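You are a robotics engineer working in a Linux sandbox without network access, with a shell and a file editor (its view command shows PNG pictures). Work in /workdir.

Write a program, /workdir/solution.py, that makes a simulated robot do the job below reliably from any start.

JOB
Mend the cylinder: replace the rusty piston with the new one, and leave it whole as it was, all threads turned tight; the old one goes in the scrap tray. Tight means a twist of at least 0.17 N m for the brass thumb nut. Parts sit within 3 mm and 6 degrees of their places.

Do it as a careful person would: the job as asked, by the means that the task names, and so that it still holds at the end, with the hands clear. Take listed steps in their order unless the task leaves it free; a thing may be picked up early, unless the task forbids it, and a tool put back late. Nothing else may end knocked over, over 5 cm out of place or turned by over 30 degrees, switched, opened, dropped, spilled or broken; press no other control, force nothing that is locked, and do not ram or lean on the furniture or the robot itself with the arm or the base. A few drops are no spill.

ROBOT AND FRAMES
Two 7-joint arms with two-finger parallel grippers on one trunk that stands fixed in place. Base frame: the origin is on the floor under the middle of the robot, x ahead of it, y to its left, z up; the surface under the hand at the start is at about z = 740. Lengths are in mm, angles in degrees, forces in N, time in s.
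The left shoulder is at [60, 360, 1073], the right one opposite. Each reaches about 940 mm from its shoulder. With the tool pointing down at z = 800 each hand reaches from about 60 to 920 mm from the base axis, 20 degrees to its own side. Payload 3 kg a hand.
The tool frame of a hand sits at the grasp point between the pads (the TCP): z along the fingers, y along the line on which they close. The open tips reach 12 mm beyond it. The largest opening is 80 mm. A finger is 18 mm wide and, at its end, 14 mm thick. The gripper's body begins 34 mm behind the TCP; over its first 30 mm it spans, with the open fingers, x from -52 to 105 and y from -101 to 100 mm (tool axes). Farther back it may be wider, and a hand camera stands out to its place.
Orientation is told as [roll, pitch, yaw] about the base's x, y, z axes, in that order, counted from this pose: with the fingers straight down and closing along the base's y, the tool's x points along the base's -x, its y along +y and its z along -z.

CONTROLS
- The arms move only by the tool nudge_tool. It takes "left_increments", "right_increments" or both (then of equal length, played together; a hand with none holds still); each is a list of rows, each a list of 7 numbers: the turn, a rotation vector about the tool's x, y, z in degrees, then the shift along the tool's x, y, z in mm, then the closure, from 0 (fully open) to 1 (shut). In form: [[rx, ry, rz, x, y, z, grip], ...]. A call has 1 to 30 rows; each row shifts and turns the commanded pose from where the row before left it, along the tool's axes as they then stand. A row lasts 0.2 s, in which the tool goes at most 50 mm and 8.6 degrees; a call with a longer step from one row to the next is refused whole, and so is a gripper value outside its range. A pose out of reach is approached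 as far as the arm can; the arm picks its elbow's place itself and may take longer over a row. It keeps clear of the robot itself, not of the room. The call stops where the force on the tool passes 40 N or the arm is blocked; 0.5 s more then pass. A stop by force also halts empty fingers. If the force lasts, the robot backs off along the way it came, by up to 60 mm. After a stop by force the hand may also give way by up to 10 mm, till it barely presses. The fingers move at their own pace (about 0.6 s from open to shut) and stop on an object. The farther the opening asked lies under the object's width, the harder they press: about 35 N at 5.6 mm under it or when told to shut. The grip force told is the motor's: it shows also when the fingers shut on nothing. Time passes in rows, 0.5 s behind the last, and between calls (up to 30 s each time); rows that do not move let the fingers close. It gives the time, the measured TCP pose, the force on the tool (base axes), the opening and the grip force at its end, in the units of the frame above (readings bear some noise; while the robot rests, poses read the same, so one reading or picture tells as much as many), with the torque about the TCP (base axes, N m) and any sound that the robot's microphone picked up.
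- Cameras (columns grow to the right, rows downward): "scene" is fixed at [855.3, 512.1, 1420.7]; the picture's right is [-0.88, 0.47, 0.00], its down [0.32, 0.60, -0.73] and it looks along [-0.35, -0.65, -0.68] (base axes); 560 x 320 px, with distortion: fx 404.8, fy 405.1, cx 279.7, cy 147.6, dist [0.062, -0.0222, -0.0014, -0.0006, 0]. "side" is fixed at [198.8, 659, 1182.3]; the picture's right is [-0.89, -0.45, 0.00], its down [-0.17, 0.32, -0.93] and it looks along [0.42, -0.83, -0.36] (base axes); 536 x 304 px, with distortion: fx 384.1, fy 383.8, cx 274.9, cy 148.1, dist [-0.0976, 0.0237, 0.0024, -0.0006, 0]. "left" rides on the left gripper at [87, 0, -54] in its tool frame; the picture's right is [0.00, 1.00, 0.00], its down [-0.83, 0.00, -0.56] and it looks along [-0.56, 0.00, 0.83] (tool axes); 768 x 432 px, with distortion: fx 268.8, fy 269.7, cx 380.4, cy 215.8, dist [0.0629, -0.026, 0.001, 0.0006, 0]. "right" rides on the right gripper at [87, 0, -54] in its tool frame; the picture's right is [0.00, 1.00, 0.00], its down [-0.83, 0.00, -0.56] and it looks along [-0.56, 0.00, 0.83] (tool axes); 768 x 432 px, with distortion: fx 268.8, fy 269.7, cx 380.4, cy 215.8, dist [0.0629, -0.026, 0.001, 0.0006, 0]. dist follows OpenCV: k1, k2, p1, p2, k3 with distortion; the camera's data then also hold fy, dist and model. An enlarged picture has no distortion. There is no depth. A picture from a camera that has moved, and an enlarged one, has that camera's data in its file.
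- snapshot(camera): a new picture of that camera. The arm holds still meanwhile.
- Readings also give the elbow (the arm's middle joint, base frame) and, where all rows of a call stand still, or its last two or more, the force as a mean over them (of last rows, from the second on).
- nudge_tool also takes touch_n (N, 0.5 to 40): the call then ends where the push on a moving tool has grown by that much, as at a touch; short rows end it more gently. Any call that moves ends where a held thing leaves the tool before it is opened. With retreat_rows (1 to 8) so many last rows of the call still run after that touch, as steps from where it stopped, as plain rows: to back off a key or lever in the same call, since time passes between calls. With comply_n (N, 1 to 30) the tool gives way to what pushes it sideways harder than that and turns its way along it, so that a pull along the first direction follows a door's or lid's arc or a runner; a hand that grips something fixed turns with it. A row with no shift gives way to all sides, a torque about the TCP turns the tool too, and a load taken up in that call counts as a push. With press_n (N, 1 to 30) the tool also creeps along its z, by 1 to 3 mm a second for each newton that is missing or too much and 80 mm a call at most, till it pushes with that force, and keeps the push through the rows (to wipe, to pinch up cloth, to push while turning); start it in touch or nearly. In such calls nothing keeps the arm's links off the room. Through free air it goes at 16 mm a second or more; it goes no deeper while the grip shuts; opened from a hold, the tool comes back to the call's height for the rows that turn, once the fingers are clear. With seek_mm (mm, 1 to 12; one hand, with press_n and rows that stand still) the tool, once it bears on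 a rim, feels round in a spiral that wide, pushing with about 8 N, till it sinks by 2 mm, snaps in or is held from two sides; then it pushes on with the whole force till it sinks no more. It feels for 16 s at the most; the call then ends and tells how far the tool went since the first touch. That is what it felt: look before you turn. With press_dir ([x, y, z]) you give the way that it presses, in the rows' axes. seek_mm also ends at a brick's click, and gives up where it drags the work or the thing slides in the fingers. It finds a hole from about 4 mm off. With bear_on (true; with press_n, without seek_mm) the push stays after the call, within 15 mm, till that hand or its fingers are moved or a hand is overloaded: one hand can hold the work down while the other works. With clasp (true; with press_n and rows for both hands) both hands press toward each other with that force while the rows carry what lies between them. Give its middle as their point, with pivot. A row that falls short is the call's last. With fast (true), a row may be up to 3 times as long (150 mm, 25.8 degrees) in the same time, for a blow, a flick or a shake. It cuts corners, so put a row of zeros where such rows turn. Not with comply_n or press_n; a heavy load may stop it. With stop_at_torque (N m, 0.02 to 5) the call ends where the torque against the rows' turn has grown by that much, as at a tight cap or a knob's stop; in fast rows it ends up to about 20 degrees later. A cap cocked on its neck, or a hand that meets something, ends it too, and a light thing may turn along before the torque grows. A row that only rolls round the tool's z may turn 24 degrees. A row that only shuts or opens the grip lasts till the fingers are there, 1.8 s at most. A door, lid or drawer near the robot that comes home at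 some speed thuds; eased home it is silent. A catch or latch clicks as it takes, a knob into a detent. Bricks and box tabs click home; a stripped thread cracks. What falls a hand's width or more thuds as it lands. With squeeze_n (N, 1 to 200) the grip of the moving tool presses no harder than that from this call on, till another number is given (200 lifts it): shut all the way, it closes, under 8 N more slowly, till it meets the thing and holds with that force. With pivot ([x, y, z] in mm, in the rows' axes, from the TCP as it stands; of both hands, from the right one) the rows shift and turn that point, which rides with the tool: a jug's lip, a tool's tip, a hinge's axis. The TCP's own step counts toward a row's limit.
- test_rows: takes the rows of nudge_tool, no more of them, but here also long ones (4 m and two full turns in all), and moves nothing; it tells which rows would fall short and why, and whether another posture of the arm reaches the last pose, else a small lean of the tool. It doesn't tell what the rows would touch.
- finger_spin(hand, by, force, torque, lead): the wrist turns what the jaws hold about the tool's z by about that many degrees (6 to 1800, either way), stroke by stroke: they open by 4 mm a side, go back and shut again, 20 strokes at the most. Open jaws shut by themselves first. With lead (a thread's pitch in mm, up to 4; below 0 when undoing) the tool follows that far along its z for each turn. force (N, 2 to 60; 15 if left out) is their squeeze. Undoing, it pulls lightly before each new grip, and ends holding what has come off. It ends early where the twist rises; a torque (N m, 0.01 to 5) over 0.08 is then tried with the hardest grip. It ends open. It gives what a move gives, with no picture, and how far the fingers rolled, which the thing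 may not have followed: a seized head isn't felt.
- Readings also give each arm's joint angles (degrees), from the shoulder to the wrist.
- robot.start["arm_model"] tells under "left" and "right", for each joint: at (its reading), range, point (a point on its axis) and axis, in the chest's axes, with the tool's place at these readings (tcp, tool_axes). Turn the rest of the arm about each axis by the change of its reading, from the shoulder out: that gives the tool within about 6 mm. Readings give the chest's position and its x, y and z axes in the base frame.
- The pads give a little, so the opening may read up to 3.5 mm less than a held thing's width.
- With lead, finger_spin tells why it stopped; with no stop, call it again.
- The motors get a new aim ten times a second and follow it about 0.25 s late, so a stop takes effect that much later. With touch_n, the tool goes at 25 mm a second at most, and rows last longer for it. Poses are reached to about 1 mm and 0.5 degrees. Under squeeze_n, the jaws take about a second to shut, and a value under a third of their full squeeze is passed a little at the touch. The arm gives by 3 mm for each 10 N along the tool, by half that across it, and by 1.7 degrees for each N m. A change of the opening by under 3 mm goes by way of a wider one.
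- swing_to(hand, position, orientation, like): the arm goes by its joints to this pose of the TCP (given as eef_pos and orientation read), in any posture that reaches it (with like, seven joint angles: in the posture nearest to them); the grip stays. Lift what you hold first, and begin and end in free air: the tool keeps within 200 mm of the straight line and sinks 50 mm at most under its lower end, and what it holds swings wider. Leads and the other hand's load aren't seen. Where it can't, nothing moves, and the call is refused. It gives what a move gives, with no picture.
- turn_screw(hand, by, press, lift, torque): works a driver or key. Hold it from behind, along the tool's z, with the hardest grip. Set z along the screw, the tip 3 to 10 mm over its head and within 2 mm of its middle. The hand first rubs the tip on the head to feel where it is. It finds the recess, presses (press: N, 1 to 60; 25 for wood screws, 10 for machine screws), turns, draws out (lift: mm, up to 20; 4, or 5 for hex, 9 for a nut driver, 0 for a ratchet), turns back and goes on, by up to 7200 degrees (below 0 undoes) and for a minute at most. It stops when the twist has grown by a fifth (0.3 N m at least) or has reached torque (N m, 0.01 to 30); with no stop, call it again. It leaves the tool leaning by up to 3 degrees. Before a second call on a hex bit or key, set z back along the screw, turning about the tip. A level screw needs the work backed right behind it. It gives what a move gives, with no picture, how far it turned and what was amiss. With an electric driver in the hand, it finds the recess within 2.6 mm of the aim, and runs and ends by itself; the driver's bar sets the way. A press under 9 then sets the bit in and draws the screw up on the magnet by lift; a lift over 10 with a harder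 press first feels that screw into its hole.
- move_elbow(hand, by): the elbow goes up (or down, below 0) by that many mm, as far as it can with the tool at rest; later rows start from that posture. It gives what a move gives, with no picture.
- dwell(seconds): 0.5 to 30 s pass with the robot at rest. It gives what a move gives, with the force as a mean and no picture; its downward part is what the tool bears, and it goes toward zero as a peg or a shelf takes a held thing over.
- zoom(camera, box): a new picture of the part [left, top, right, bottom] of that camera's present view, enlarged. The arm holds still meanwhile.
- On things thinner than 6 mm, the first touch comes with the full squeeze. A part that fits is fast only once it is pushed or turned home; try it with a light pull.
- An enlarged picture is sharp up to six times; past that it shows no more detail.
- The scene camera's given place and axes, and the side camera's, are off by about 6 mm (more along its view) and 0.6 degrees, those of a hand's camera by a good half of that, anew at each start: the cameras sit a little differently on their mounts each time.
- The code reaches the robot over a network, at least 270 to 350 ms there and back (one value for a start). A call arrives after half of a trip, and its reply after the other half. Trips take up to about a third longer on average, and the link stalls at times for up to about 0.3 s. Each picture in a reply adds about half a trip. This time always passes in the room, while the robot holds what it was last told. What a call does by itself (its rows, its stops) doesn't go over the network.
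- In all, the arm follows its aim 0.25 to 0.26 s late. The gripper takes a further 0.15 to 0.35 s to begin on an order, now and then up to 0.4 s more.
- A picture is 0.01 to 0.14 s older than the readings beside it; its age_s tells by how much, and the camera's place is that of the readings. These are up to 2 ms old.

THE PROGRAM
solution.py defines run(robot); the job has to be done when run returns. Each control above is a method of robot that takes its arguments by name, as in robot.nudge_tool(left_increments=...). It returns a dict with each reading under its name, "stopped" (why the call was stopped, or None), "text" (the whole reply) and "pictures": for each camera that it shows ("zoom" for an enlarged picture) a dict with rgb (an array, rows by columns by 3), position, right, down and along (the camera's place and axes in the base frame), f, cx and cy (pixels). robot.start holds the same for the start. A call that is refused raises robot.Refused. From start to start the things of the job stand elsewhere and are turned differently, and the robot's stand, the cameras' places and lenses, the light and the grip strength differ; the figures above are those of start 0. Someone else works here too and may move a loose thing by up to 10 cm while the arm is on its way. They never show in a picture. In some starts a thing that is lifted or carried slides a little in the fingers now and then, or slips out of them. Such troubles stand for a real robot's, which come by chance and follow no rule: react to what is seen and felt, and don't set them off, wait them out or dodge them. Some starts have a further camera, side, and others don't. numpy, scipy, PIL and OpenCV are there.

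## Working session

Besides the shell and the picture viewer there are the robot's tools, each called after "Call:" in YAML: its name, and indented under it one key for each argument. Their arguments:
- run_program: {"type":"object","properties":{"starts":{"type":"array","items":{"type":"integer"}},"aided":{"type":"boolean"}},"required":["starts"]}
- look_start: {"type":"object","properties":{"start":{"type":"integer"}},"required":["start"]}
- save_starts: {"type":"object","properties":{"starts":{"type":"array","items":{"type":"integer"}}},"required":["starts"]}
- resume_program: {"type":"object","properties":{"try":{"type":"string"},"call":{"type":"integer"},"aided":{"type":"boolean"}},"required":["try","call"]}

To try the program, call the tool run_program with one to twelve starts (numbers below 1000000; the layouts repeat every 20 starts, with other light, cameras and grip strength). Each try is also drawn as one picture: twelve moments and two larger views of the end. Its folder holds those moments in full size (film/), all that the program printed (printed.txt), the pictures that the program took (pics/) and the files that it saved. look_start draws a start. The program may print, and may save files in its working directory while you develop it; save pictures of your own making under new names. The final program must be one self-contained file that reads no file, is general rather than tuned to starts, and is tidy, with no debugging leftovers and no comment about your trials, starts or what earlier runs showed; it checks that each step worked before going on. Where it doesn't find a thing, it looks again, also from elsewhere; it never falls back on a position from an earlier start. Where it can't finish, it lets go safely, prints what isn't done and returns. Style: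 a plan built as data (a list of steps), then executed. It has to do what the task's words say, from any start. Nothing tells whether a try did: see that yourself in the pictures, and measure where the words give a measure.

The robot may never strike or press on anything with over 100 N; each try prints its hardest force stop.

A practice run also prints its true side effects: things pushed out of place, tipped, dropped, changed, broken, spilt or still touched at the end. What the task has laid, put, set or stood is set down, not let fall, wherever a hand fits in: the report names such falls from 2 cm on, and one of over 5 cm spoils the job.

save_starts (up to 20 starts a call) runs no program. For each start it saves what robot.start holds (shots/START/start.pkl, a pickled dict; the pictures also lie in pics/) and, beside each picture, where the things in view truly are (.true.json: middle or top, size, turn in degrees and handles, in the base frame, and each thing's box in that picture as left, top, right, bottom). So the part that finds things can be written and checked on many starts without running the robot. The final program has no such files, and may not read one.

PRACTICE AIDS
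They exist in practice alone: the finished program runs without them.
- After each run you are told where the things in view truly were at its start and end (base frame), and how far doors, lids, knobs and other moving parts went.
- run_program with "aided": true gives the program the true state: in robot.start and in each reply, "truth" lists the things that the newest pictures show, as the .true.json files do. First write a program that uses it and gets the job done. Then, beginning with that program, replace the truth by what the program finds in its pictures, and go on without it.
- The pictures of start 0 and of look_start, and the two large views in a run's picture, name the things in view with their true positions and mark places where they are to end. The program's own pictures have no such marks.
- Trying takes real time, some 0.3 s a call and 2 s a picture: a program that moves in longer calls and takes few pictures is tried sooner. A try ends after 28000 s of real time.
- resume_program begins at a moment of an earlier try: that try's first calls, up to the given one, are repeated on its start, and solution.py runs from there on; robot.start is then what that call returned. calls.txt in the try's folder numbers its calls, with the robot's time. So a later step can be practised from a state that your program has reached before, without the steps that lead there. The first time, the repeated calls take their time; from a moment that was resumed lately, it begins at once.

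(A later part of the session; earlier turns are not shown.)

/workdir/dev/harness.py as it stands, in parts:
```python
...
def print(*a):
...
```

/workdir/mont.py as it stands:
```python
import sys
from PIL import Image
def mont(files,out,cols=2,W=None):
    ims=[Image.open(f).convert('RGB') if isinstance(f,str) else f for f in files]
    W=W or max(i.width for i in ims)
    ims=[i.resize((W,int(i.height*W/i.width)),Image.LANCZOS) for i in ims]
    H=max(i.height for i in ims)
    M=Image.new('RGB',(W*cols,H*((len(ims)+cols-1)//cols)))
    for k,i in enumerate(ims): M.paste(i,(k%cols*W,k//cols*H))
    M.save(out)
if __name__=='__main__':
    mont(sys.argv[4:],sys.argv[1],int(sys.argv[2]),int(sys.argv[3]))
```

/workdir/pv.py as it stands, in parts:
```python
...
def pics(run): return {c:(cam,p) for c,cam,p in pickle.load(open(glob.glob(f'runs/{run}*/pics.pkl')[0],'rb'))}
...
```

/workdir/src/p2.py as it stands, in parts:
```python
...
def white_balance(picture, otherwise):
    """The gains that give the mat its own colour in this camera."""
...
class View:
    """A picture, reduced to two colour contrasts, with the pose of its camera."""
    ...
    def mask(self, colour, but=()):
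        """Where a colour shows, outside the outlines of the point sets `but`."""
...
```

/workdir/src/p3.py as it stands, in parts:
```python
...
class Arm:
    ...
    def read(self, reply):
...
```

Call:
run_program:
  starts: [72,73,74,75,76,77,78,79,81,88]
  aided: true

```text
start 72: the program ran to its end; ended at 869 s after 394 calls; force stops 0; side effects: none; picture: runs/016_start72/film.png
truly, at the start (base frame, mm): demonstration cylinder middle [681.0, 80.0, 805.0], turned -88.0 degrees; new piston middle [631.0, 254.0, 799.0], turned -146.0 degrees; cylinder cover middle [681.0, 80.0, 841.0], turned -88.0 degrees; brass thumb nut middle [680.0, 124.0, 855.0], turned -88.0 degrees; brass thumb nut middle [683.0, 36.0, 855.0], turned -88.0 degrees; rusty piston middle [681.0, 80.0, 833.0], turned -88.0 degrees; scrap tray top [724.0, -125.0, 756.0], turned 92.0 degrees; cylinder service board middle [657.0, 123.0, 746.0], turned -88.0 degrees; scrap tray middle [724.0, -125.0, 767.0], turned -88.0 degrees
truly, at the end (base frame, mm): demonstration cylinder middle [682.0, 80.0, 805.0], turned -88.0 degrees; new piston middle [682.0, 80.0, 833.0], turned -143.0 degrees; cylinder cover middle [682.0, 80.0, 841.0], turned -88.0 degrees; brass thumb nut middle [680.0, 124.0, 855.0], turned 136.0 degrees; brass thumb nut middle [684.0, 36.0, 855.0], turned 14.0 degrees; rusty piston middle [723.0, -117.0, 803.0], turned -89.0 degrees; scrap tray top [724.0, -125.0, 756.0], turned 92.0 degrees
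Setback while trying to screw on the second nut: the fingers missed the second nut.
CURVE first nut 1 0.6:0.06 1.8:0.18 2.8:0.13 3.9:0.21 4.6:0.27 5.7:0.23 6.9:0.16 7.8:0.06 9.1:0.15
CURVE second nut -1 -0.8:-0.20 -1.8:-0.12 -2.7:-0.13 -3.9:-0.18 -4.8:0.03 -5.7:-0.19 -6.7:-0.02 -8.0:-0.26 -8.9:-0.11
FINISHED at call 394

start 73: the program ran to its end; ended at 349 s after 188 calls; force stops 0; side effects: none; picture: runs/016_start73/film.png
truly, at the start (base frame, mm): demonstration cylinder middle [552.0, 22.0, 805.0], turned -90.0 degrees; new piston middle [656.0, -114.0, 799.0], turned 105.0 degrees; cylinder cover middle [552.0, 22.0, 841.0], turned -90.0 degrees; brass thumb nut middle [552.0, 66.0, 855.0], turned -90.0 degrees; brass thumb nut middle [552.0, -22.0, 855.0], turned -90.0 degrees; rusty piston middle [552.0, 22.0, 833.0], turned -90.0 degrees; scrap tray top [682.0, -292.0, 756.0], turned 54.0 degrees; scrap tray middle [682.0, -292.0, 767.0], turned -126.0 degrees; cylinder service board middle [591.0, -157.0, 746.0], turned -88.0 degrees; cylinder leaflet middle [933.0, -84.0, 873.0], turned -99.0 degrees
truly, at the end (base frame, mm): demonstration cylinder middle [552.0, 22.0, 805.0], turned -90.0 degrees; new piston middle [656.0, -114.0, 799.0], turned 105.0 degrees; cylinder cover middle [552.0, 22.0, 841.0], turned -90.0 degrees; brass thumb nut middle [552.0, 66.0, 855.0], turned -90.0 degrees; brass thumb nut middle [552.0, -22.0, 855.0], turned -90.0 degrees; rusty piston middle [552.0, 22.0, 833.0], turned -90.0 degrees; scrap tray top [682.0, -292.0, 756.0], turned 54.0 degrees; yellow light sensor middle [544.0, 618.0, 749.0], turned -15.0 degrees
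Setback while trying to calibrate the hand cameras: the views of the nuts do not agree.
Setback while trying to calibrate the hand cameras: the views of the nuts do not agree.
Setback while trying to calibrate the hand cameras: the views of the nuts do not agree.
Setback while trying to calibrate the hand cameras: the views of the nuts do not agree.
Setback while trying to calibrate the hand cameras: the views of the nuts do not agree.
Setback while trying to calibrate the hand cameras: the views of the nuts do not agree.
Setback while trying to calibrate the hand cameras: the views of the nuts do not agree.
Setback while trying to calibrate the hand cameras: the views of the nuts do not agree.
Not done from calibrate the hand cameras

start 74: the program ran to its end; ended at 825 s after 355 calls; force stops 0; side effects: none; picture: runs/016_start74/film.png
truly, at the start (base frame, mm): demonstration cylinder middle [610.0, 3.0, 805.0], turned -96.0 degrees; new piston middle [742.0, 115.0, 799.0], turned -80.0 degrees; cylinder cover middle [610.0, 3.0, 841.0], turned -96.0 degrees; brass thumb nut middle [615.0, 47.0, 855.0], turned -96.0 degrees; brass thumb nut middle [605.0, -41.0, 855.0], turned -96.0 degrees; rusty piston middle [610.0, 3.0, 833.0], turned -96.0 degrees; scrap tray top [639.0, -260.0, 756.0], turned 89.0 degrees; cylinder service board middle [585.0, -8.0, 746.0], turned -91.0 degrees; scrap tray middle [639.0, -260.0, 767.0], turned -91.0 degrees
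truly, at the end (base frame, mm): demonstration cylinder middle [610.0, 3.0, 805.0], turned -96.0 degrees; new piston middle [610.0, 3.0, 833.0], turned -86.0 degrees; cylinder cover middle [610.0, 3.0, 841.0], turned -96.0 degrees; brass thumb nut middle [615.0, 46.0, 855.0], turned 19.0 degrees; brass thumb nut middle [605.0, -41.0, 855.0], turned 5.0 degrees; rusty piston middle [631.0, -257.0, 803.0], turned -106.0 degrees; scrap tray top [639.0, -260.0, 756.0], turned 89.0 degrees
CURVE first nut 1 0.5:0.28 1.5:0.27 2.4:0.28 3.3:0.18 4.3:0.21 5.7:0.19 6.5:0.18 7.5:0.17 8.4:0.14
CURVE second nut -1 -0.7:-0.14 -1.7:0.00 -2.7:0.07 -3.7:-0.06 -5.0:0.07 -5.8:-0.01 -7.0:0.13 -8.0:0.03 -9.2:0.12
FINISHED at call 355

start 75: the program ran to its end; ended at 965 s after 431 calls; force stops 0; side effects: none; picture: runs/016_start75/film.png
truly, at the start (base frame, mm): demonstration cylinder middle [528.0, 39.0, 805.0], turned -79.0 degrees; new piston middle [751.0, 164.0, 778.0], turned 22.0 degrees; cylinder cover middle [528.0, 39.0, 841.0], turned -79.0 degrees; brass thumb nut middle [520.0, 82.0, 855.0], turned -79.0 degrees; brass thumb nut middle [537.0, -4.0, 855.0], turned -79.0 degrees; rusty piston middle [528.0, 39.0, 833.0], turned -79.0 degrees; scrap tray top [588.0, -235.0, 756.0], turned 88.0 degrees; scrap tray middle [588.0, -235.0, 767.0], turned -92.0 degrees; cylinder service board middle [535.0, 17.0, 746.0], turned -92.0 degrees
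truly, at the end (base frame, mm): demonstration cylinder middle [528.0, 39.0, 805.0], turned -79.0 degrees; new piston middle [528.0, 38.0, 833.0], turned -94.0 degrees; cylinder cover middle [529.0, 39.0, 841.0], turned -79.0 degrees; brass thumb nut middle [520.0, 82.0, 855.0], turned 121.0 degrees; brass thumb nut middle [536.0, -5.0, 855.0], turned 33.0 degrees; rusty piston middle [589.0, -231.0, 803.0], turned -79.0 degrees; scrap tray top [588.0, -235.0, 756.0], turned 88.0 degrees; yellow light sensor middle [494.0, 669.0, 749.0], turned -15.0 degrees
Setback while trying to screw on the second nut: the second nut slipped out of the fingers.
CURVE first nut 1 0.6:0.17 1.3:0.24 2.5:0.21 3.3:0.31 4.5:0.24 5.3:0.27 6.5:0.26 7.2:0.28 8.4:0.28
CURVE second nut -1 -0.7:-0.12 -2.0:-0.11 -3.0:-0.13 -4.1:-0.07 -5.0:-0.07 -5.9:-0.07 -7.0:-0.05 -8.0:-0.07 -9.0:-0.10
FINISHED at call 431

start 76: the program ran to its end; ended at 849 s after 370 calls; force stops 0; side effects: none; picture: runs/016_start76/film.png
truly, at the start (base frame, mm): demonstration cylinder middle [619.0, 4.0, 805.0], turned -91.0 degrees; new piston middle [556.0, 162.0, 799.0], turned -71.0 degrees; cylinder cover middle [619.0, 4.0, 841.0], turned -91.0 degrees; brass thumb nut middle [620.0, 48.0, 855.0], turned -91.0 degrees; brass thumb nut middle [618.0, -40.0, 855.0], turned -91.0 degrees; rusty piston middle [619.0, 4.0, 833.0], turned -91.0 degrees; scrap tray top [665.0, -254.0, 756.0], turned 92.0 degrees; scrap tray middle [665.0, -254.0, 767.0], turned -88.0 degrees; cylinder service board middle [598.0, -6.0, 746.0], turned -88.0 degrees; cylinder leaflet middle [882.0, 7.0, 873.0], turned -90.0 degrees
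truly, at the end (base frame, mm): demonstration cylinder middle [619.0, 4.0, 805.0], turned -91.0 degrees; new piston middle [619.0, 4.0, 833.0], turned -73.0 degrees; cylinder cover middle [619.0, 4.0, 841.0], turned -91.0 degrees; brass thumb nut middle [619.0, 48.0, 855.0], turned 56.0 degrees; brass thumb nut middle [618.0, -40.0, 855.0], turned 14.0 degrees; rusty piston middle [665.0, -250.0, 803.0], turned -88.0 degrees; scrap tray top [665.0, -254.0, 756.0], turned 92.0 degrees; yellow light sensor middle [544.0, 619.0, 749.0], turned -15.0 degrees
CURVE first nut 1 0.7:0.16 2.0:0.15 2.9:0.24 4.0:0.05 4.9:0.07 5.9:0.12 7.1:0.13 8.2:-0.06 9.3:-0.01
CURVE second nut -1 -0.8:-0.08 -1.7:-0.08 -2.9:-0.17 -3.8:-0.14 -4.8:-0.15 -5.8:-0.16 -6.9:-0.11 -7.8:-0.04 -8.8:-0.10
FINISHED at call 370

start 77: the program ran to its end; ended at 825 s after 359 calls; force stops 0; side effects: none; picture: runs/016_start77/film.png
truly, at the start (base frame, mm): demonstration cylinder middle [667.0, 206.0, 805.0], turned -47.0 degrees; new piston middle [765.0, 428.0, 799.0], turned 94.0 degrees; cylinder cover middle [667.0, 206.0, 841.0], turned -47.0 degrees; brass thumb nut middle [637.0, 238.0, 855.0], turned -47.0 degrees; brass thumb nut middle [697.0, 173.0, 855.0], turned -47.0 degrees; rusty piston middle [667.0, 206.0, 833.0], turned -47.0 degrees; scrap tray top [721.0, -91.0, 756.0], turned 92.0 degrees; scrap tray middle [721.0, -91.0, 767.0], turned -88.0 degrees; cylinder service board middle [655.0, 157.0, 746.0], turned -88.0 degrees
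truly, at the end (base frame, mm): demonstration cylinder middle [666.0, 205.0, 805.0], turned -46.0 degrees; new piston middle [667.0, 206.0, 833.0], turned 93.0 degrees; cylinder cover middle [667.0, 205.0, 841.0], turned -47.0 degrees; brass thumb nut middle [636.0, 237.0, 855.0], turned 78.0 degrees; brass thumb nut middle [697.0, 173.0, 855.0], turned 68.0 degrees; rusty piston middle [714.0, -91.0, 803.0], turned -43.0 degrees; scrap tray top [721.0, -91.0, 756.0], turned 92.0 degrees
CURVE first nut 1 0.6:0.13 1.4:0.12 2.4:0.14 3.6:0.26 4.4:0.20 5.4:0.28 6.3:0.30 7.3:0.22 8.3:0.32
CURVE second nut -1 -0.9:-0.07 -1.7:-0.15 -2.7:-0.11 -3.6:-0.08 -5.0:-0.12 -5.9:-0.03 -6.9:-0.09 -7.8:-0.14 -8.8:-0.03
FINISHED at call 359

start 78: the program ran to its end; ended at 870 s after 404 calls; force stops 0; side effects: none; picture: runs/016_start78/film.png
truly, at the start (base frame, mm): demonstration cylinder middle [645.0, -144.0, 805.0], turned -79.0 degrees; new piston middle [753.0, 36.0, 799.0], turned -77.0 degrees; cylinder cover middle [645.0, -144.0, 841.0], turned -79.0 degrees; brass thumb nut middle [637.0, -100.0, 855.0], turned -79.0 degrees; brass thumb nut middle [654.0, -187.0, 855.0], turned -79.0 degrees; rusty piston middle [645.0, -144.0, 833.0], turned -79.0 degrees; scrap tray top [646.0, -338.0, 756.0], turned 89.0 degrees; scrap tray middle [646.0, -338.0, 767.0], turned -91.0 degrees; cylinder service board middle [591.0, -87.0, 746.0], turned -91.0 degrees
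truly, at the end (base frame, mm): demonstration cylinder middle [645.0, -144.0, 805.0], turned -79.0 degrees; new piston middle [645.0, -144.0, 833.0], turned -81.0 degrees; cylinder cover middle [645.0, -144.0, 841.0], turned -79.0 degrees; brass thumb nut middle [637.0, -101.0, 855.0], turned -3.0 degrees; brass thumb nut middle [654.0, -187.0, 855.0], turned -8.0 degrees; rusty piston middle [636.0, -334.0, 803.0], turned -76.0 degrees; scrap tray top [646.0, -338.0, 756.0], turned 89.0 degrees
Setback while trying to fit the cover: the cover is not as it was last seen.
CURVE first nut 1 0.6:0.22 1.5:0.24 2.5:0.14 3.6:0.18 4.7:0.23 5.4:0.19 6.6:0.20 7.4:0.17 8.6:0.17
CURVE second nut -1 -0.9:-0.15 -1.8:-0.27 -2.8:-0.18 -4.0:-0.23 -4.9:-0.14 -6.1:-0.20 -7.0:-0.06 -7.9:-0.07 -9.2:-0.12
FINISHED at call 404

start 79: the program ran to its end; ended at 1067 s after 477 calls; force stops 0; side effects: none; picture: runs/016_start79/film.png
truly, at the start (base frame, mm): demonstration cylinder middle [514.0, -139.0, 805.0], turned -112.0 degrees; new piston middle [753.0, -40.0, 778.0], turned -121.0 degrees; cylinder cover middle [514.0, -139.0, 841.0], turned -112.0 degrees; brass thumb nut middle [531.0, -98.0, 855.0], turned -112.0 degrees; brass thumb nut middle [498.0, -179.0, 855.0], turned -112.0 degrees; rusty piston middle [514.0, -139.0, 833.0], turned -112.0 degrees; scrap tray top [603.0, -332.0, 756.0], turned 92.0 degrees; scrap tray middle [603.0, -332.0, 767.0], turned -88.0 degrees; cylinder service board middle [535.0, -84.0, 746.0], turned -88.0 degrees; cylinder leaflet middle [875.0, -131.0, 873.0], turned -84.0 degrees
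truly, at the end (base frame, mm): demonstration cylinder middle [515.0, -139.0, 805.0], turned -112.0 degrees; new piston middle [515.0, -139.0, 833.0], turned -48.0 degrees; cylinder cover middle [515.0, -139.0, 841.0], turned -112.0 degrees; brass thumb nut middle [531.0, -98.0, 855.0], turned 48.0 degrees; brass thumb nut middle [498.0, -180.0, 855.0], turned 121.0 degrees; rusty piston middle [606.0, -333.0, 803.0], turned -120.0 degrees; scrap tray top [603.0, -332.0, 756.0], turned 92.0 degrees; yellow light sensor middle [494.0, 619.0, 749.0], turned -15.0 degrees; scrap tray middle [603.0, -332.0, 767.0], turned -88.0 degrees
Setback while trying to take off the second nut: the second nut slipped out of the fingers.
Setback while trying to fit the cover: the cover is not as it was last seen.
CURVE first nut 1 0.7:0.21 1.7:0.19 2.8:0.15 3.9:0.17 4.7:0.16 5.8:0.14 6.8:0.12 8.0:0.15 8.9:0.11
CURVE second nut -1 -0.9:-0.22 -1.9:-0.12 -2.9:-0.13 -3.9:-0.16 -4.9:-0.18 -5.9:-0.08 -6.9:-0.19 -8.0:-0.16 -9.1:-0.16
FINISHED at call 477

start 81: the program ran to its end; ended at 901 s after 391 calls; force stops 0; side effects: none; picture: runs/016_start81/film.png
truly, at the start (base frame, mm): demonstration cylinder middle [665.0, 10.0, 805.0], turned -65.0 degrees; new piston middle [843.0, 146.0, 799.0], turned -16.0 degrees; cylinder cover middle [665.0, 10.0, 841.0], turned -65.0 degrees; brass thumb nut middle [646.0, 49.0, 855.0], turned -65.0 degrees; brass thumb nut middle [683.0, -30.0, 855.0], turned -65.0 degrees; rusty piston middle [665.0, 10.0, 833.0], turned -65.0 degrees; scrap tray top [757.0, -242.0, 756.0], turned 89.0 degrees; scrap tray middle [757.0, -242.0, 767.0], turned -91.0 degrees; cylinder service board middle [701.0, 9.0, 746.0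], turned -91.0 degrees
truly, at the end (base frame, mm): demonstration cylinder middle [664.0, 8.0, 805.0], turned -65.0 degrees; new piston middle [664.0, 9.0, 833.0], turned -21.0 degrees; cylinder cover middle [663.0, 8.0, 841.0], turned -65.0 degrees; brass thumb nut middle [645.0, 48.0, 855.0], turned 61.0 degrees; brass thumb nut middle [682.0, -31.0, 855.0], turned 81.0 degrees; rusty piston middle [759.0, -241.0, 803.0], turned -106.0 degrees; scrap tray top [757.0, -242.0, 756.0], turned 89.0 degrees
Setback while trying to put the rusty piston in the tray: the tray is not where it was last seen.
Setback while trying to fit the cover: the cover does not go into its place.
CURVE first nut 1 0.9:-0.01 1.7:0.00 2.6:0.05 3.5:0.10 4.4:0.11 5.5:0.17 6.3:0.16 7.5:0.23 8.2:0.26
CURVE second nut -1 -0.8:-0.21 -1.9:-0.17 -2.8:-0.15 -4.0:-0.15 -5.0:-0.14 -5.9:-0.13 -7.2:-0.10 -8.0:-0.15 -9.0:-0.16
FINISHED at call 391

start 88: the program ran to its end; ended at 821 s after 372 calls; force stops 0; side effects: none; picture: runs/016_start88/film.png
truly, at the start (base frame, mm): demonstration cylinder middle [701.0, 59.0, 805.0], turned -89.0 degrees; new piston middle [636.0, 357.0, 799.0], turned -27.0 degrees; cylinder cover middle [701.0, 59.0, 841.0], turned -89.0 degrees; brass thumb nut middle [700.0, 103.0, 855.0], turned -89.0 degrees; brass thumb nut middle [701.0, 15.0, 855.0], turned -89.0 degrees; rusty piston middle [701.0, 59.0, 833.0], turned -89.0 degrees; scrap tray top [723.0, -118.0, 756.0], turned 92.0 degrees; cylinder service board middle [655.0, 130.0, 746.0], turned -88.0 degrees; scrap tray middle [723.0, -118.0, 767.0], turned -88.0 degrees
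truly, at the end (base frame, mm): demonstration cylinder middle [701.0, 59.0, 805.0], turned -89.0 degrees; new piston middle [701.0, 59.0, 833.0], turned -27.0 degrees; cylinder cover middle [701.0, 58.0, 841.0], turned -89.0 degrees; brass thumb nut middle [700.0, 103.0, 855.0], turned 43.0 degrees; brass thumb nut middle [701.0, 15.0, 855.0], turned 26.0 degrees; rusty piston middle [721.0, -117.0, 803.0], turned -88.0 degrees; scrap tray top [723.0, -118.0, 756.0], turned 92.0 degrees
CURVE first nut 1 0.7:0.06 1.7:-0.05 2.6:0.13 3.6:0.10 4.3:0.18 5.4:0.29 6.4:0.28 7.4:0.20 8.3:0.37
CURVE second nut -1 -0.6:-0.22 -1.7:-0.10 -2.5:-0.29 -3.7:-0.24 -4.5:-0.22 -5.7:-0.14 -6.5:-0.16 -7.8:-0.12 -8.6:-0.06
FINISHED at call 372
```

```bash
cd /workdir; grep -n "fit_cameras" runs/016_start73/log.txt | head -12 | cut -c1-220; for s in 72 74 75 76 77 78 79 81 88; do grep "fit_cameras" runs/016_start$s/log.txt | tail -1 | cut -c1-220; done; echo; for s in 60 61 62 63 64 65 66 67 68 69 70 71; do grep "fit_cameras" runs/015_start$s/log.txt | tail -1 | awk '{print $2,$NF}' | tr '\n' ';'; done; cat pv.py pv2.py
```

```text
     fit_cameras: n20 left [ 1.17  0.93 -0.52] [-0.11  0.22  0.04] right [-2.49 -2.33 -8.14] [ 0.06 -0.24  0.22] cyl [681.6   79.91 752.  ] yaw 92.36 tilt 0.0 miss 0.13 (5.2s)
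     fit_cameras: n20 left [-0.99  2.   -0.85] [-0.1   0.24 -0.02] right [-1.81  0.45  1.45] [-0.03  0.06 -0.14] cyl [610.09   2.61 752.  ] yaw 83.90 tilt 0.0 miss 0.13 (4.6s)
     fit_cameras: n20 left [-0.63 -2.59 -6.31] [-0.05 -0.14 -0.03] right [-0.52 -0.96 -3.2 ] [-0.17  0.21  0.18] cyl [528.35  38.5  752.  ] yaw 101.41 tilt 0.0 miss 0.13 (4.6s)
     fit_cameras: n20 left [ 0.27 -4.01  1.3 ] [-0.29  0.13 -0.02] right [-5.37 -2.13  2.21] [ 0.11  0.17 -0.01] cyl [618.6    4.47 752.  ] yaw 89.16 tilt 0.0 miss 0.19 (5.6s)
     fit_cameras: n20 left [-3.21  1.69  8.04] [-0.4   0.03  0.32] right [ 0.81 -3.41 -0.96] [-0.3  -0.08 -0.29] cyl [666.62 205.2  752.  ] yaw 133.21 tilt 0.0 miss 0.14 (4.6s)
     fit_cameras: n20 left [ 3.34  1.07 -5.88] [ 0.06  0.08 -0.13] right [ 0.81  4.81 11.4 ] [-0.07  0.05 -0.07] cyl [ 645.22 -143.66  752.  ] yaw 101.16 tilt 0.0 miss 0.15 (6.3s)
     fit_cameras: n20 left [0.42 1.53 0.72] [ 0.23  0.12 -0.01] right [-0.89 -2.16  2.88] [ 0.01 -0.08  0.21] cyl [ 514.9  -138.94  752.  ] yaw 67.96 tilt 0.0 miss 0.13 (3.9s)
     fit_cameras: n20 left [0.35 4.16 5.63] [-0.06  0.19  0.13] right [-2.27  1.05  6.05] [-0.05  0.08  0.16] cyl [664.66   9.65 752.  ] yaw 115.38 tilt 0.0 miss 0.21 (6.8s)
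     fit_cameras: n20 left [-1.54  3.25 -2.46] [-0.04  0.16  0.28] right [ 1.74 -2.19  0.18] [ 0.06  0.08 -0.17] cyl [700.63  59.   752.  ] yaw 90.64 tilt 0.0 miss 0.13 (4.8s)

n19 (5.3s);n20 (5.1s);n19 (4.7s);n20 (4.8s);n20 (4.9s);n20 (5.3s);n20 (5.0s);n20 (5.4s);n20 (5.7s);n20 (5.1s);n20 (4.4s);n20 (4.3s);import sys,pickle,glob
from mont import mont
from PIL import Image,ImageDraw
def pics(run): return {c:(cam,p) for c,cam,p in pickle.load(open(glob.glob(f'runs/{run}*/pics.pkl')[0],'rb'))}
def show(run,calls,out='my/t.png',cols=3,W=560):
    P=pics(run); ims=[]
    for c in calls:
        im=Image.fromarray(P[c][1]['rgb']); s=W/max(im.size); im=im.resize((int(im.width*s),int(im.height*s)),Image.LANCZOS)
        b=Image.new('RGB',(W,int(W*.8))); im.thumbnail(b.size); b.paste(im); ImageDraw.Draw(b).text((4,4),str(c),fill=(255,255,0)); ims.append(b)
    mont(ims,out,cols,W)
if __name__=='__main__': show(sys.argv[1],[int(a) for a in sys.argv[2:]])
import sys
from pv import pics
from mont import mont
from PIL import Image,ImageDraw
def show(items,out='my/t.png',cols=6,W=300,ratio=1.0):
    ims=[]; cache={}
    for run,c in items:
        P=cache.setdefault(run,None) or pics(run); cache[run]=P
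        im=Image.fromarray(P[c][1]['rgb']); s=min(W/im.width,W*ratio/im.height); im=im.resize((int(im.width*s),int(im.height*s)),Image.LANCZOS)
        b=Image.new('RGB',(W,int(W*ratio))); b.paste(im); ImageDraw.Draw(b).text((4,4),f'{run[-2:]}#{c}',fill=(255,255,0)); ims.append(b)
    mont(ims,out,cols,W)
def before(run,c,n=3):
    return [(run,k) for k in sorted(pics(run)) if k<=c][-n:]
if __name__=='__main__':
    it=[]
    for a in sys.argv[1:]:
        r,c=a.split(':'); it+=before(r,int(c))
    show(it)
```

```bash
cd /workdir; for s in 72 74 75 76 77 78 79 81 88; do echo == $s; sed -n '/^STEP 11/,/^STEP 14/p' runs/016_start$s/log.txt | grep -E "^STEP|turn:" | awk '/^STEP/{printf "\n%s %s: ",$1,$2} /turn:/{printf "%s%s/%s ",$2,($3=="STOPPED"?"S":""),$NF}'; echo; done
```

```text
== 72

STEP 11: 107.9S/-0.07 -25.2/0.01 204.4/0.01 58.4S/-0.03 1.1S/-0.21 -25.8/-0.07 49.4S/-0.04 
STEP 12: 1.8/0.13 1.9/0.11 2.4/0.07 1.9/0.11 1.8/0.22 1.8/0.18 2.0/0.23 1.9/0.20 1.9/0.31 2.2/0.27 
STEP 13: 1.7/0.17 1.9/0.10 2.0/0.11 2.2/0.13 2.0/0.22 1.7/0.14 2.3/0.09 2.2/0.01 1.6/0.15 2.1/0.15 1.8/0.19 2.1/0.23 2.1/0.23 1.8/0.25 2.0/0.24 2.0/0.28 1.8/0.31 
STEP 14: 
== 74

STEP 11: 71.0S/-0.02 -25.5/0.01 42.0S/-0.12 
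STEP 12: 1.5/0.11 2.0/0.09 2.1/0.11 1.9/0.08 1.9/0.16 2.0/0.21 2.0/0.02 1.9/0.13 1.9/0.11 2.2/0.25 1.9/0.27 2.1/0.17 1.9/0.23 2.1/0.20 2.0/0.20 1.9/0.14 2.1/0.05 2.2/0.07 2.3/0.06 1.7/0.07 1.9/0.12 1.7/0.24 1.9/0.25 2.0/0.32 
STEP 13: 1.8/0.18 1.8/0.16 2.0/0.25 2.1/0.21 1.8/0.16 2.0/0.28 2.0/0.33 
STEP 14: 
== 75

STEP 11: 57.9S/-0.14 -25.2/0.06 46.7S/-0.11 
STEP 12: 1.6/0.09 2.3/0.07 1.9/0.12 2.0/0.10 1.9/0.15 1.8/0.10 1.8/0.18 2.4/0.25 2.0/0.14 1.8/0.12 2.2/0.21 1.9/0.15 1.9/0.25 1.9/0.16 2.1/0.14 2.3/0.12 2.1/0.01 2.0/0.03 1.7/0.11 1.8/0.18 2.1/0.26 1.8/0.25 1.9/0.30 
STEP 13: 1.7/0.17 1.9/0.28 1.9/0.24 2.1/0.25 2.0/0.25 1.8/0.25 2.1/0.21 2.3/0.17 1.8/0.15 2.0/0.15 2.3/0.06 2.0/0.04 1.8/0.17 1.9/0.21 1.9/0.29 2.0/0.32 
STEP 14: 
== 76

STEP 11: 58.2S/-0.03 -25.3/-0.05 44.4S/-0.05 
STEP 12: 1.9/0.12 1.8/0.09 2.0/0.03 2.0/0.14 2.1/0.07 1.7/0.16 2.1/0.09 2.2/0.08 2.1/0.05 1.7/0.09 1.9/0.11 2.2/0.18 1.9/0.12 1.9/0.16 1.9/0.14 1.8/0.26 2.1/0.24 2.0/0.24 1.9/0.17 2.0/0.30 2.3/0.33 
STEP 13: 1.7/0.22 1.8/0.24 2.1/0.24 1.8/0.25 2.0/0.30 
STEP 14: 
== 77

STEP 11: 57.3S/-0.06 -25.5/0.02 40.8S/-0.00 
STEP 12: 1.8/0.03 2.0/0.08 2.1/0.09 1.9/0.05 2.1/0.11 2.0/0.14 1.9/0.09 1.9/0.14 1.9/0.15 2.3/0.10 1.7/0.17 1.9/0.17 2.2/0.19 1.8/0.26 2.0/0.27 2.1/0.23 1.7/0.25 2.2/0.31 
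STEP 13: 1.9/0.13 1.8/0.18 1.9/0.14 2.1/0.23 1.9/0.32 
STEP 14: 
== 78

STEP 11: 49.6S/-0.09 -25.0/-0.00 39.6S/-0.08 
STEP 12: 1.6/0.03 1.9/0.06 2.0/0.14 2.2/0.11 2.0/0.09 1.9/0.16 1.8/0.15 1.9/0.16 2.2/0.17 1.9/0.23 1.9/0.22 2.1/0.25 1.8/0.27 2.4/0.18 1.7/0.28 1.9/0.29 
STEP 13: 1.6/0.22 2.0/0.28 1.9/0.24 1.9/0.23 2.0/0.31 
STEP 14: 
== 79

STEP 11: 65.6S/-0.06 -25.1/-0.03 50.1S/0.00 
STEP 12: 2.2/0.09 1.8/0.11 2.1/0.08 2.3/0.02 1.7/0.10 1.7/0.09 2.3/0.15 2.0/0.12 1.9/0.15 1.9/0.16 1.9/0.18 2.1/0.20 1.8/0.18 2.1/0.20 1.8/0.25 2.1/0.23 1.9/0.22 2.0/0.27 2.0/0.37 
STEP 13: 1.8/0.24 1.8/0.13 1.8/0.25 2.0/0.28 2.0/0.28 
STEP 14: 
== 81

STEP 11: 43.6S/-0.10 -25.4/0.03 49.7S/0.06 
STEP 12: 2.0/0.07 2.0/0.07 1.9/0.07 1.9/0.07 1.9/0.10 1.9/0.09 2.0/0.09 1.9/0.17 2.0/0.19 2.1/0.18 1.9/0.15 1.8/0.17 2.0/0.23 2.1/0.17 2.0/0.29 2.0/0.25 1.9/0.24 2.3/0.29 1.6/0.31 
STEP 13: 1.6/0.23 2.0/0.15 1.7/0.23 1.9/0.26 2.4/0.29 
STEP 14: 
== 88

STEP 11: 62.1S/-0.08 -25.2/0.03 52.6S/-0.05 
STEP 12: 2.0/0.08 2.2/-0.02 1.5/0.09 2.1/0.09 1.9/0.09 1.9/0.10 2.0/0.11 2.2/0.14 2.0/0.15 1.9/0.12 1.8/0.13 2.2/0.15 1.8/0.18 2.1/0.22 1.8/0.20 2.2/0.28 2.0/0.25 1.7/0.33 
STEP 13: 1.5/0.18 1.7/0.16 2.0/0.25 2.2/0.28 1.8/0.23 2.1/0.23 2.1/0.25 1.9/0.21 2.1/0.11 2.1/0.06 2.1/0.11 2.3/0.01 1.7/0.06 2.1/0.12 1.6/0.17 2.1/0.25 1.6/0.28 2.5/0.22 1.6/0.40 
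STEP 14: 
```

```bash
cd /workdir; for s in 72 74 75 76 77 78 79 81 88; do echo == $s; sed -n '/^STEP 11/,$p' runs/016_start$s/log.txt | grep -E "^STEP|TRUTH brass|CURVE" | sed 's/TRUTH brass thumb nut//; s/ at call.*//; s/\(CURVE [a-z]* nut -*1\).*/\1/' | awk '/^STEP|CURVE/{printf "\n%s: ",$0; next} {printf "(y%s z%s t%s yaw %s) ",$2,$3,$4,$5}'; echo; done
```

```text
== 72

STEP 11: (y36.0, z855.0) t0 yaw -6.0) (y124.0, z856.0) t0 yaw -163.0) (y36.0, z855.0) t0 yaw 22.0) (y124.0, z855.0) t0 yaw 147.0) 
STEP 12: (y36.0, z855.0) t0 yaw 15.0) 
STEP 13: (y124.0, z855.0) t0 yaw 127.0) 
STEP 14: 
CURVE first nut 1: (y36.0, z855.0) t0 yaw 14.0) 
CURVE second nut -1: (y124.0, z855.0) t0 yaw 136.0) 
== 74

STEP 11: (y-41.0, z855.0) t0 yaw 36.0) (y46.0, z855.0) t0 yaw 28.0) 
STEP 12: (y-41.0, z855.0) t0 yaw 8.0) 
STEP 13: (y46.0, z855.0) t0 yaw 18.0) 
STEP 14: 
CURVE first nut 1: (y-41.0, z855.0) t0 yaw 5.0) 
CURVE second nut -1: (y46.0, z855.0) t0 yaw 19.0) 
== 75

STEP 11: (y-5.0, z855.0) t0 yaw 66.0) (y82.0, z855.0) t0 yaw 130.0) 
STEP 12: (y-5.0, z855.0) t0 yaw 39.0) 
STEP 13: (y82.0, z855.0) t0 yaw 119.0) 
STEP 14: 
CURVE first nut 1: (y-5.0, z855.0) t0 yaw 32.0) 
CURVE second nut -1: (y82.0, z855.0) t0 yaw 121.0) (y-5.0, z855.0) t0 yaw 33.0) 
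== 76

STEP 11: (y-40.0, z855.0) t0 yaw 43.0) (y48.0, z855.0) t0 yaw 60.0) 
STEP 12: (y-40.0, z855.0) t0 yaw 15.0) 
STEP 13: (y48.0, z855.0) t0 yaw 53.0) 
STEP 14: 
CURVE first nut 1: (y-40.0, z855.0) t0 yaw 14.0) 
CURVE second nut -1: (y48.0, z855.0) t0 yaw 56.0) 
== 77

STEP 11: (y173.0, z855.0) t0 yaw 101.0) (y237.0, z855.0) t0 yaw 77.0) 
STEP 12: (y173.0, z855.0) t0 yaw 70.0) 
STEP 13: (y237.0, z855.0) t0 yaw 70.0) (y174.0, z855.0) t0 yaw 70.0) 
STEP 14: 
CURVE first nut 1: (y173.0, z855.0) t0 yaw 68.0) 
CURVE second nut -1: (y237.0, z855.0) t0 yaw 78.0) 
== 78

STEP 11: (y-187.0, z855.0) t0 yaw 24.0) (y-101.0, z855.0) t0 yaw -3.0) 
STEP 12: (y-187.0, z855.0) t0 yaw -5.0) 
STEP 13: (y-101.0, z855.0) t0 yaw -12.0) 
STEP 14: 
CURVE first nut 1: (y-187.0, z855.0) t0 yaw -8.0) 
CURVE second nut -1: 
== 79

STEP 11: (y-180.0, z855.0) t0 yaw 151.0) (y-98.0, z855.0) t0 yaw 54.0) 
STEP 12: (y-180.0, z855.0) t0 yaw 123.0) 
STEP 13: (y-98.0, z855.0) t0 yaw 45.0) 
STEP 14: 
CURVE first nut 1: (y-180.0, z855.0) t0 yaw 121.0) 
CURVE second nut -1: (y-98.0, z855.0) t0 yaw 48.0) 
== 81

STEP 11: (y-31.0, z855.0) t0 yaw 111.0) (y48.0, z855.0) t0 yaw 61.0) 
STEP 12: (y-31.0, z855.0) t0 yaw 83.0) 
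STEP 13: (y48.0, z855.0) t0 yaw 53.0) 
STEP 14: 
CURVE first nut 1: (y-31.0, z855.0) t0 yaw 81.0) 
CURVE second nut -1: 
== 88

STEP 11: (y15.0, z855.0) t0 yaw 54.0) (y103.0, z855.0) t0 yaw 48.0) 
STEP 12: (y15.0, z855.0) t0 yaw 28.0) 
STEP 13: (y103.0, z855.0) t0 yaw 33.0) 
STEP 14: 
CURVE first nut 1: (y15.0, z855.0) t0 yaw 26.0) 
CURVE second nut -1: (y103.0, z855.0) t0 yaw 43.0) 
```

```bash
cd /workdir; head -40 runs/016_start73/log.txt | cut -c1-200
```

```text
STEP 0 at call 0: find the cylinder and the tray
  #1 t3.3 l n12  p[348.1, 480.1, 1100.6] o[-0.2, -0.1, -0.2] F[0.1, 0.3, -0.8] Tz0.01 op79.7 J[-3, -47, -17, 154, -13, 72, -11] E[-122, 375, 1347]
  #2 t6.3 r n11  p[418.7, 1.7, 1099.5] o[-0.1, -0.1, -0.1] F[0.4, 0.6, -0.3] Tz0.01 op80.1 J[22, -8, 22, 123, 3, 65, 43] E[77, -323, 1396]
  #3 snapshot {'camera': 'right'}
     TRUTH demonstration cylinder (552.0, 22.0, 805.0) 0 -90.0
     TRUTH new piston (656.0, -114.0, 799.0) 0 105.0
     TRUTH cylinder cover (552.0, 22.0, 841.0) 0 -90.0
     TRUTH brass thumb nut (552.0, 66.0, 855.0) 0 -90.0
     TRUTH brass thumb nut (552.0, -22.0, 855.0) 0 -90.0
     TRUTH rusty piston (552.0, 22.0, 833.0) 0 -90.0
     TRUTH cylinder service board (591.0, -157.0, 746.0) 0 -88.0
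     TRUTH yellow light sensor (544.0, 618.0, 749.0) 0 -15.0
     fit_plate: 80.0 [570.16  41.49 752.  ] yaw -0.05 tilt 0.0 d [ 2.16 -0.51] -0.05 
     take_in: scrap tray [ 685. -304.  752.]; new piston [ 661. -123.  752.]? (1.5s)
STEP 1 at call 3: calibrate the hand cameras
  #4 t10.1 r n5  p[532.7, 12.8, 1000.1] o[0.2, 0.0, 38.3] F[0.2, 0.5, -0.2] Tz0.01 op80.1 J[20, 14, 20, 112, -6, 55, 4] E[194, -283, 1361]
  #5 zoom {'camera': 'right', 'box': [310, 137, 454, 285]}
     TRUTH scrap tray (682.0, -292.0, 767.0) 0 -126.0
     TRUTH cylinder leaflet (933.0, -84.0, 873.0) 0 -99.0
  #6 t12.2 r n4  p[499.9, 123.6, 940.5] o[-0.1, 0.0, 38.2] F[-0.2, -0.3, -0.3] Tz0.0 op80.1 J[30, 28, 20, 102, -12, 53, 17] E[232, -229, 1313]
  #7 zoom {'camera': 'right', 'box': [110, 91, 297, 315]}
  #8 t15.3 r n9  p[580.0, 34.7, 915.8] o[0.2, 0.2, -26.9] F[-0.3, 0.0, 0.0] Tz0.05 op80.1 J[31, 28, 7, 103, -4, 49, 67] E[244, -241, 1314]
  #9 zoom {'camera': 'right', 'box': [249, 47, 493, 345]}
  #10 t20.0 r n17  p[569.1, 54.1, 913.9] o[0.1, 0.5, 103.2] F[1.2, -0.1, -0.4] Tz-0.01 op80.1 J[14, 32, 29, 101, -20, 52, -52] E[277, -266, 1302]
  #11 zoom {'camera': 'right', 'box': [215, 122, 542, 303]}
  #12 t23.1 r n9  p[634.8, -49.0, 938.8] o[0.2, -0.1, 38.3] F[-1.2, 0.4, 0.4] Tz-0.03 op80.1 J[14, 27, 16, 102, -9, 52, -4] E[264, -285, 1318]
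  #13 zoom {'camera': 'right', 'box': [442, 92, 724, 317]}
  #14 t28.9 r n19  p[350.3, -479.5, 1098.3] o[-0.1, -0.1, 0.0] F[-0.1, -0.4, -0.4] Tz0.0 op80.1 J[-14, -45, -7, 154, -5, 71, -18] E[-104, -332, 1356]
  #15 t33.3 l n14  p[534.7, 68.5, 998.8] o[0.2, 0.0, -31.5] F[0.2, -0.5, -0.5] Tz0.05 op79.7 J[23, 6, 8, 122, -1, 52, 1] E[159, 302, 1380]
  #16 zoom {'camera': 'left', 'box': [301, 131, 439, 287]}
  #17 t36.1 l n4  p[622.0, 133.5, 938.4] o[-0.1, 0.2, -32.1] F[-0.1, 0.2, 1.0] Tz-0.03 op79.7 J[18, 19, 4, 114, -2, 48, -9] E[228, 298, 1344]
  #18 zoom {'camera': 'left', 'box': [49, 87, 321, 322]}
  #19 t39.3 l n9  p[570.3, 31.5, 915.3] o[0.1, 0.2, -97.3] F[1.2, -0.5, -0.3] Tz0.0 op79.7 J[19, 22, 14, 114, -8, 45, -59] E[236, 277, 1336]
  #20 zoom {'camera': 'left', 'box': [218, 135, 542, 297]}
  #21 t44.0 l n17  p[579.3, 48.2, 914.9] o[-0.3, 0.1, 33.5] F[-0.1, -0.2, 0.5] Tz-0.01 op79.7 J[35, 21, -5, 115, 3, 44, 63] E[218, 256, 1342]
  #22 zoom {'camera': 'left', 'box': [260, 55, 525, 344]}
  #23 t47.4 l n9  p[507.4, -49.3, 941.3] o[0.2, 0.2, -32.3] F[-0.2, 0.2, 0.1] Tz-0.03 op79.7 J[35, 19, 8, 114, -4, 48, 13] E[199, 247, 1347]
  #24 zoom {'camera': 'left', 'box': [475, 85, 646, 318]}
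  #25 t49.8 l n6  p[463.3, 110.3, 1010.8] o[-0.5, -0.1, -31.8] F[0.2, -0.6, 0.3] Tz0.02 op79.7 J[27, -8, 4, 138, 1, 50, -1] E[90, 341, 1401]
  #26 snapshot {'camera': 'left'}
```

```bash
cd /workdir; python3 - <<'EOF'
import pickle,numpy as np,cv2,glob
from PIL import Image
from pv import pics
exec(''.join(open(f).read() for f in sorted(glob.glob('src/p*.py'))))
P=pics('016_start73'); p=P[3][1]
g=white_balance(p,np.ones(3)); print(g)
v=View(p,g)
m=np.dstack([v.mask('metal')*255,v.mask('mat')*160,v.mask('brass')*255]).astype(np.uint8)
im=np.vstack([p['rgb'],m])
Image.fromarray(im).resize((1152,1296)).save('my/t.png')
EOF
```

```text
[1.005 1.    0.97 ]
```

View /workdir/my/t.png

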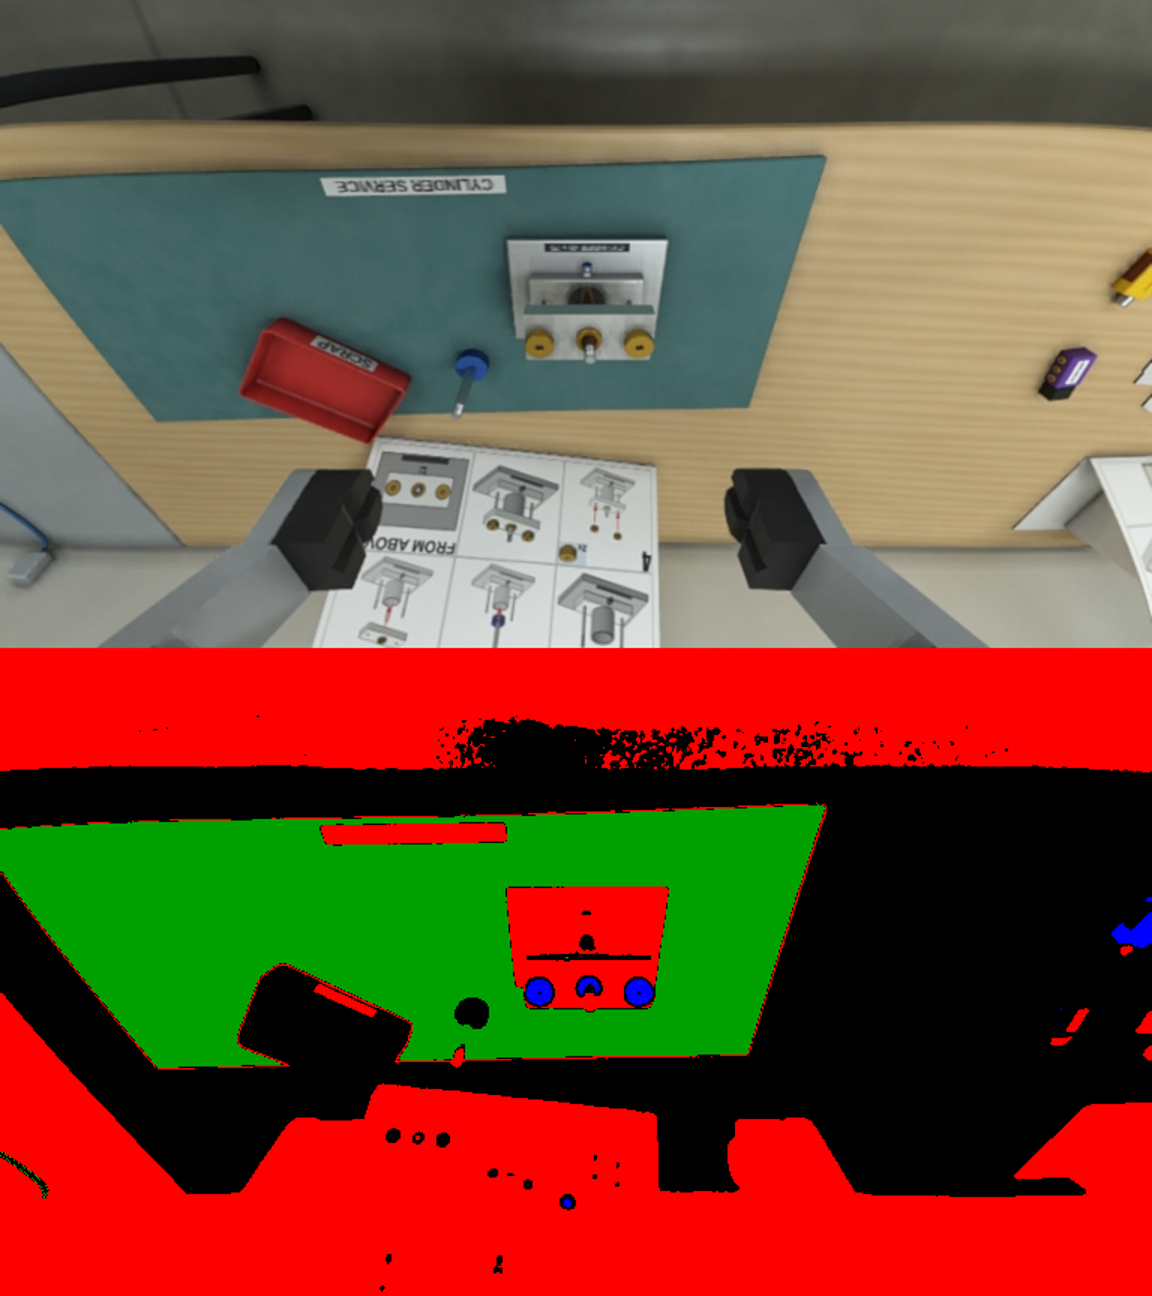

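```bash
cd /workdir; for s in 78 79; do echo == $s; grep -n -B9 -A1 "Setback while trying to fit the cover" runs/016_start$s/log.txt | cut -c1-230; sed -n '/^STEP 5/,/^STEP 6/p' runs/016_start$s/log.txt | tail -8| cut -c1-230; done
```

```text
== 78
329-  #199 zoom {'camera': 'left', 'box': [285, 126, 467, 288]}
330-     fit_outline: brass n3 [578.97 150.79 752.07] yaw 0.00 tilt 0.0 miss 0.32 d [ 0.07 -0.03  0.37] 
331-     measure: brass n3 [578.97 150.79 752.07] yaw 90.00 tilt 0.0 axis [0. 0. 1.] (1.5s)
332-     settle: cover fitted False proud 0.0 [578.97 150.79 752.  ] yaw 90.00 tilt 0.0 
333-     pick: cover -> cylinder: left [578.97 150.79 773.  ] tyaw -90.0 lean 0.0 hold (0, 0, 13.0) short 8.0 exact True grip turn [  0.   0. 180.] 
334-  #200 t473.1 l n1  p[566.3, 186.1, 910.1] o[0.1, 0.0, -71.7] F[-0.07, 0.05, 0.21] Tz0.0 op67.8 J[-7, 13, 26, 130, -9, 39, -46] E[206, 339, 1364]
335-  #201 t475.3 l n7  p[578.1, 150.7, 828.0] o[-0.1, 0.1, -90.2] F[-0.8, 0.2, 0.5] Tz0.01 op67.8 J[-2, 27, 23, 124, -20, 32, -54] E[272, 334, 1319]
336-  #202 zoom {'camera': 'left', 'box': [270, 71, 477, 348]}
337-     TRUTH cylinder cover (633.0, 99.0, 765.0) 0 -90.0
338:Setback while trying to fit the cover: the cover is not as it was last seen.
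339-  #203 t477.7 l n5  p[578.7, 151.5, 909.3] o[-0.1, 0.0, -90.2] F[0.1, 0.1, -0.1] Tz-0.03 op67.8 J[-6, 17, 28, 125, -12, 41, -60] E[222, 335, 1354]
  #127 t336.8 r n19 {'touch_n': 3.0} p[579.1, 149.9, 780.6] o[0.0, -0.7, 90.3] F[0.8, 0.3, -2.5] Tz-0.02 op49.9 J[27, 57, 22, 79, -25, 48, -34] E[318, -194, 1182] STOP stopped in row 9 (right hand): TOUCH
  #128 t338.2 r n1  p[579.2, 150.0, 780.9] o[0.0, -0.7, 90.3] F[-0.07, -0.13, -0.52] Tz0.0 op67.5 J[27, 57, 22, 79, -25, 48, -34] E[318, -194, 1182]
  #129 t339.6 r n3  p[580.8, 150.1, 834.9] o[0.0, -0.5, 90.0] F[-0.6, -0.5, 0.5] Tz-0.01 op67.5 J[26, 51, 24, 80, -23, 53, -34] E[310, -200, 1213]
  #130 zoom {'camera': 'right', 'box': [265, 33, 498, 343]}
     TRUTH cylinder cover (579.0, 151.0, 765.0) 0 -90.0
     fit_outline: brass n1 [578.79 150.31 752.  ] yaw 90.30 tilt 0.0 miss 0.10 d [-0.25  0.23  0.  ] 
     fit_plate: 58.0 [578.76 150.62 752.  ] yaw 90.37 tilt 0.0 d [-0.03  0.3 ] 0.07 
STEP 6 at call 130: put the rusty piston in the tray
== 79
415-  #267 snapshot {'camera': 'left'}
416-     TRUTH new piston (515.0, -138.0, 833.0) 0 -49.0
417-     fit_plate: 80.0 [ 514.54 -138.92  752.  ] yaw 67.93 tilt 0.0 d [-0.73  0.14] -0.18 
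418-     take_in: first nut [578.  30. 752.]; second nut [641. -11. 752.]; cover [480.  91. 752.]; scrap tray [ 601. -334.  752.]; rusty piston [ 606. -334.  756.] 
419-     pick: cover -> cylinder: left [479.94  90.53 773.  ] tyaw -104.6 lean 0.0 hold (0, 0, 13.0) short 8.0 exact True grip turn [  0.   0. 180.] 
420-  #268 t662.5 l n1  p[429.1, -48.1, 1010.6] o[0.0, 0.3, -47.6] F[0.16, 0.1, -0.26] Tz0.02 op67.6 J[35, 4, 13, 122, -1, 54, 1] E[133, 285, 1383]
421-  #269 t665.7 l n12  p[480.3, 89.0, 829.3] o[0.0, -0.1, -104.5] F[0.3, -0.1, -0.2] Tz0.02 op67.6 J[24, 18, 8, 137, -6, 25, -68] E[216, 280, 1349]
422-  #270 zoom {'camera': 'left', 'box': [266, 56, 486, 349]}
423-     TRUTH cylinder cover (535.0, 122.0, 765.0) 0 -104.0
424:Setback while trying to fit the cover: the cover is not as it was last seen.
425-  #271 t668.0 l n5  p[481.0, 90.6, 911.3] o[0.0, -0.1, -104.6] F[0.5, -0.3, -0.5] Tz0.05 op67.6 J[22, 6, 10, 137, -2, 36, -71] E[158, 302, 1376]
  #179 t471.0 r n19 {'touch_n': 3.0} p[479.7, 91.1, 772.9] o[-0.2, 0.2, 75.3] F[0.1, 0.8, -2.5] Tz0.0 op49.6 J[31, 40, 16, 110, -20, 32, -15] E[279, -204, 1264] STOP stopped in row 10 (right hand): TOUCH
  #180 t472.4 r n1  p[479.8, 91.2, 773.1] o[-0.2, 0.2, 75.3] F[0.02, -0.1, -0.58] Tz-0.01 op67.7 J[31, 40, 16, 110, -20, 32, -15] E[279, -204, 1264]
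  #181 t473.8 r n3  p[480.9, 90.2, 827.2] o[-0.2, 0.2, 75.2] F[1.0, -0.1, -0.2] Tz0.01 op67.7 J[29, 34, 19, 112, -18, 37, -17] E[259, -218, 1293]
  #182 zoom {'camera': 'right', 'box': [275, 68, 499, 361]}
     TRUTH cylinder cover (480.0, 91.0, 765.0) 0 -104.0
     fit_outline: brass n1 [479.94  90.53 752.  ] yaw 75.30 tilt 0.0 miss 0.08 d [ 0.2  -0.44  0.  ] 
     fit_plate: 58.0 [479.97  90.91 752.  ] yaw 75.38 tilt 0.0 d [0.03 0.38] 0.08 
STEP 6 at call 182: put the rusty piston in the tray
```

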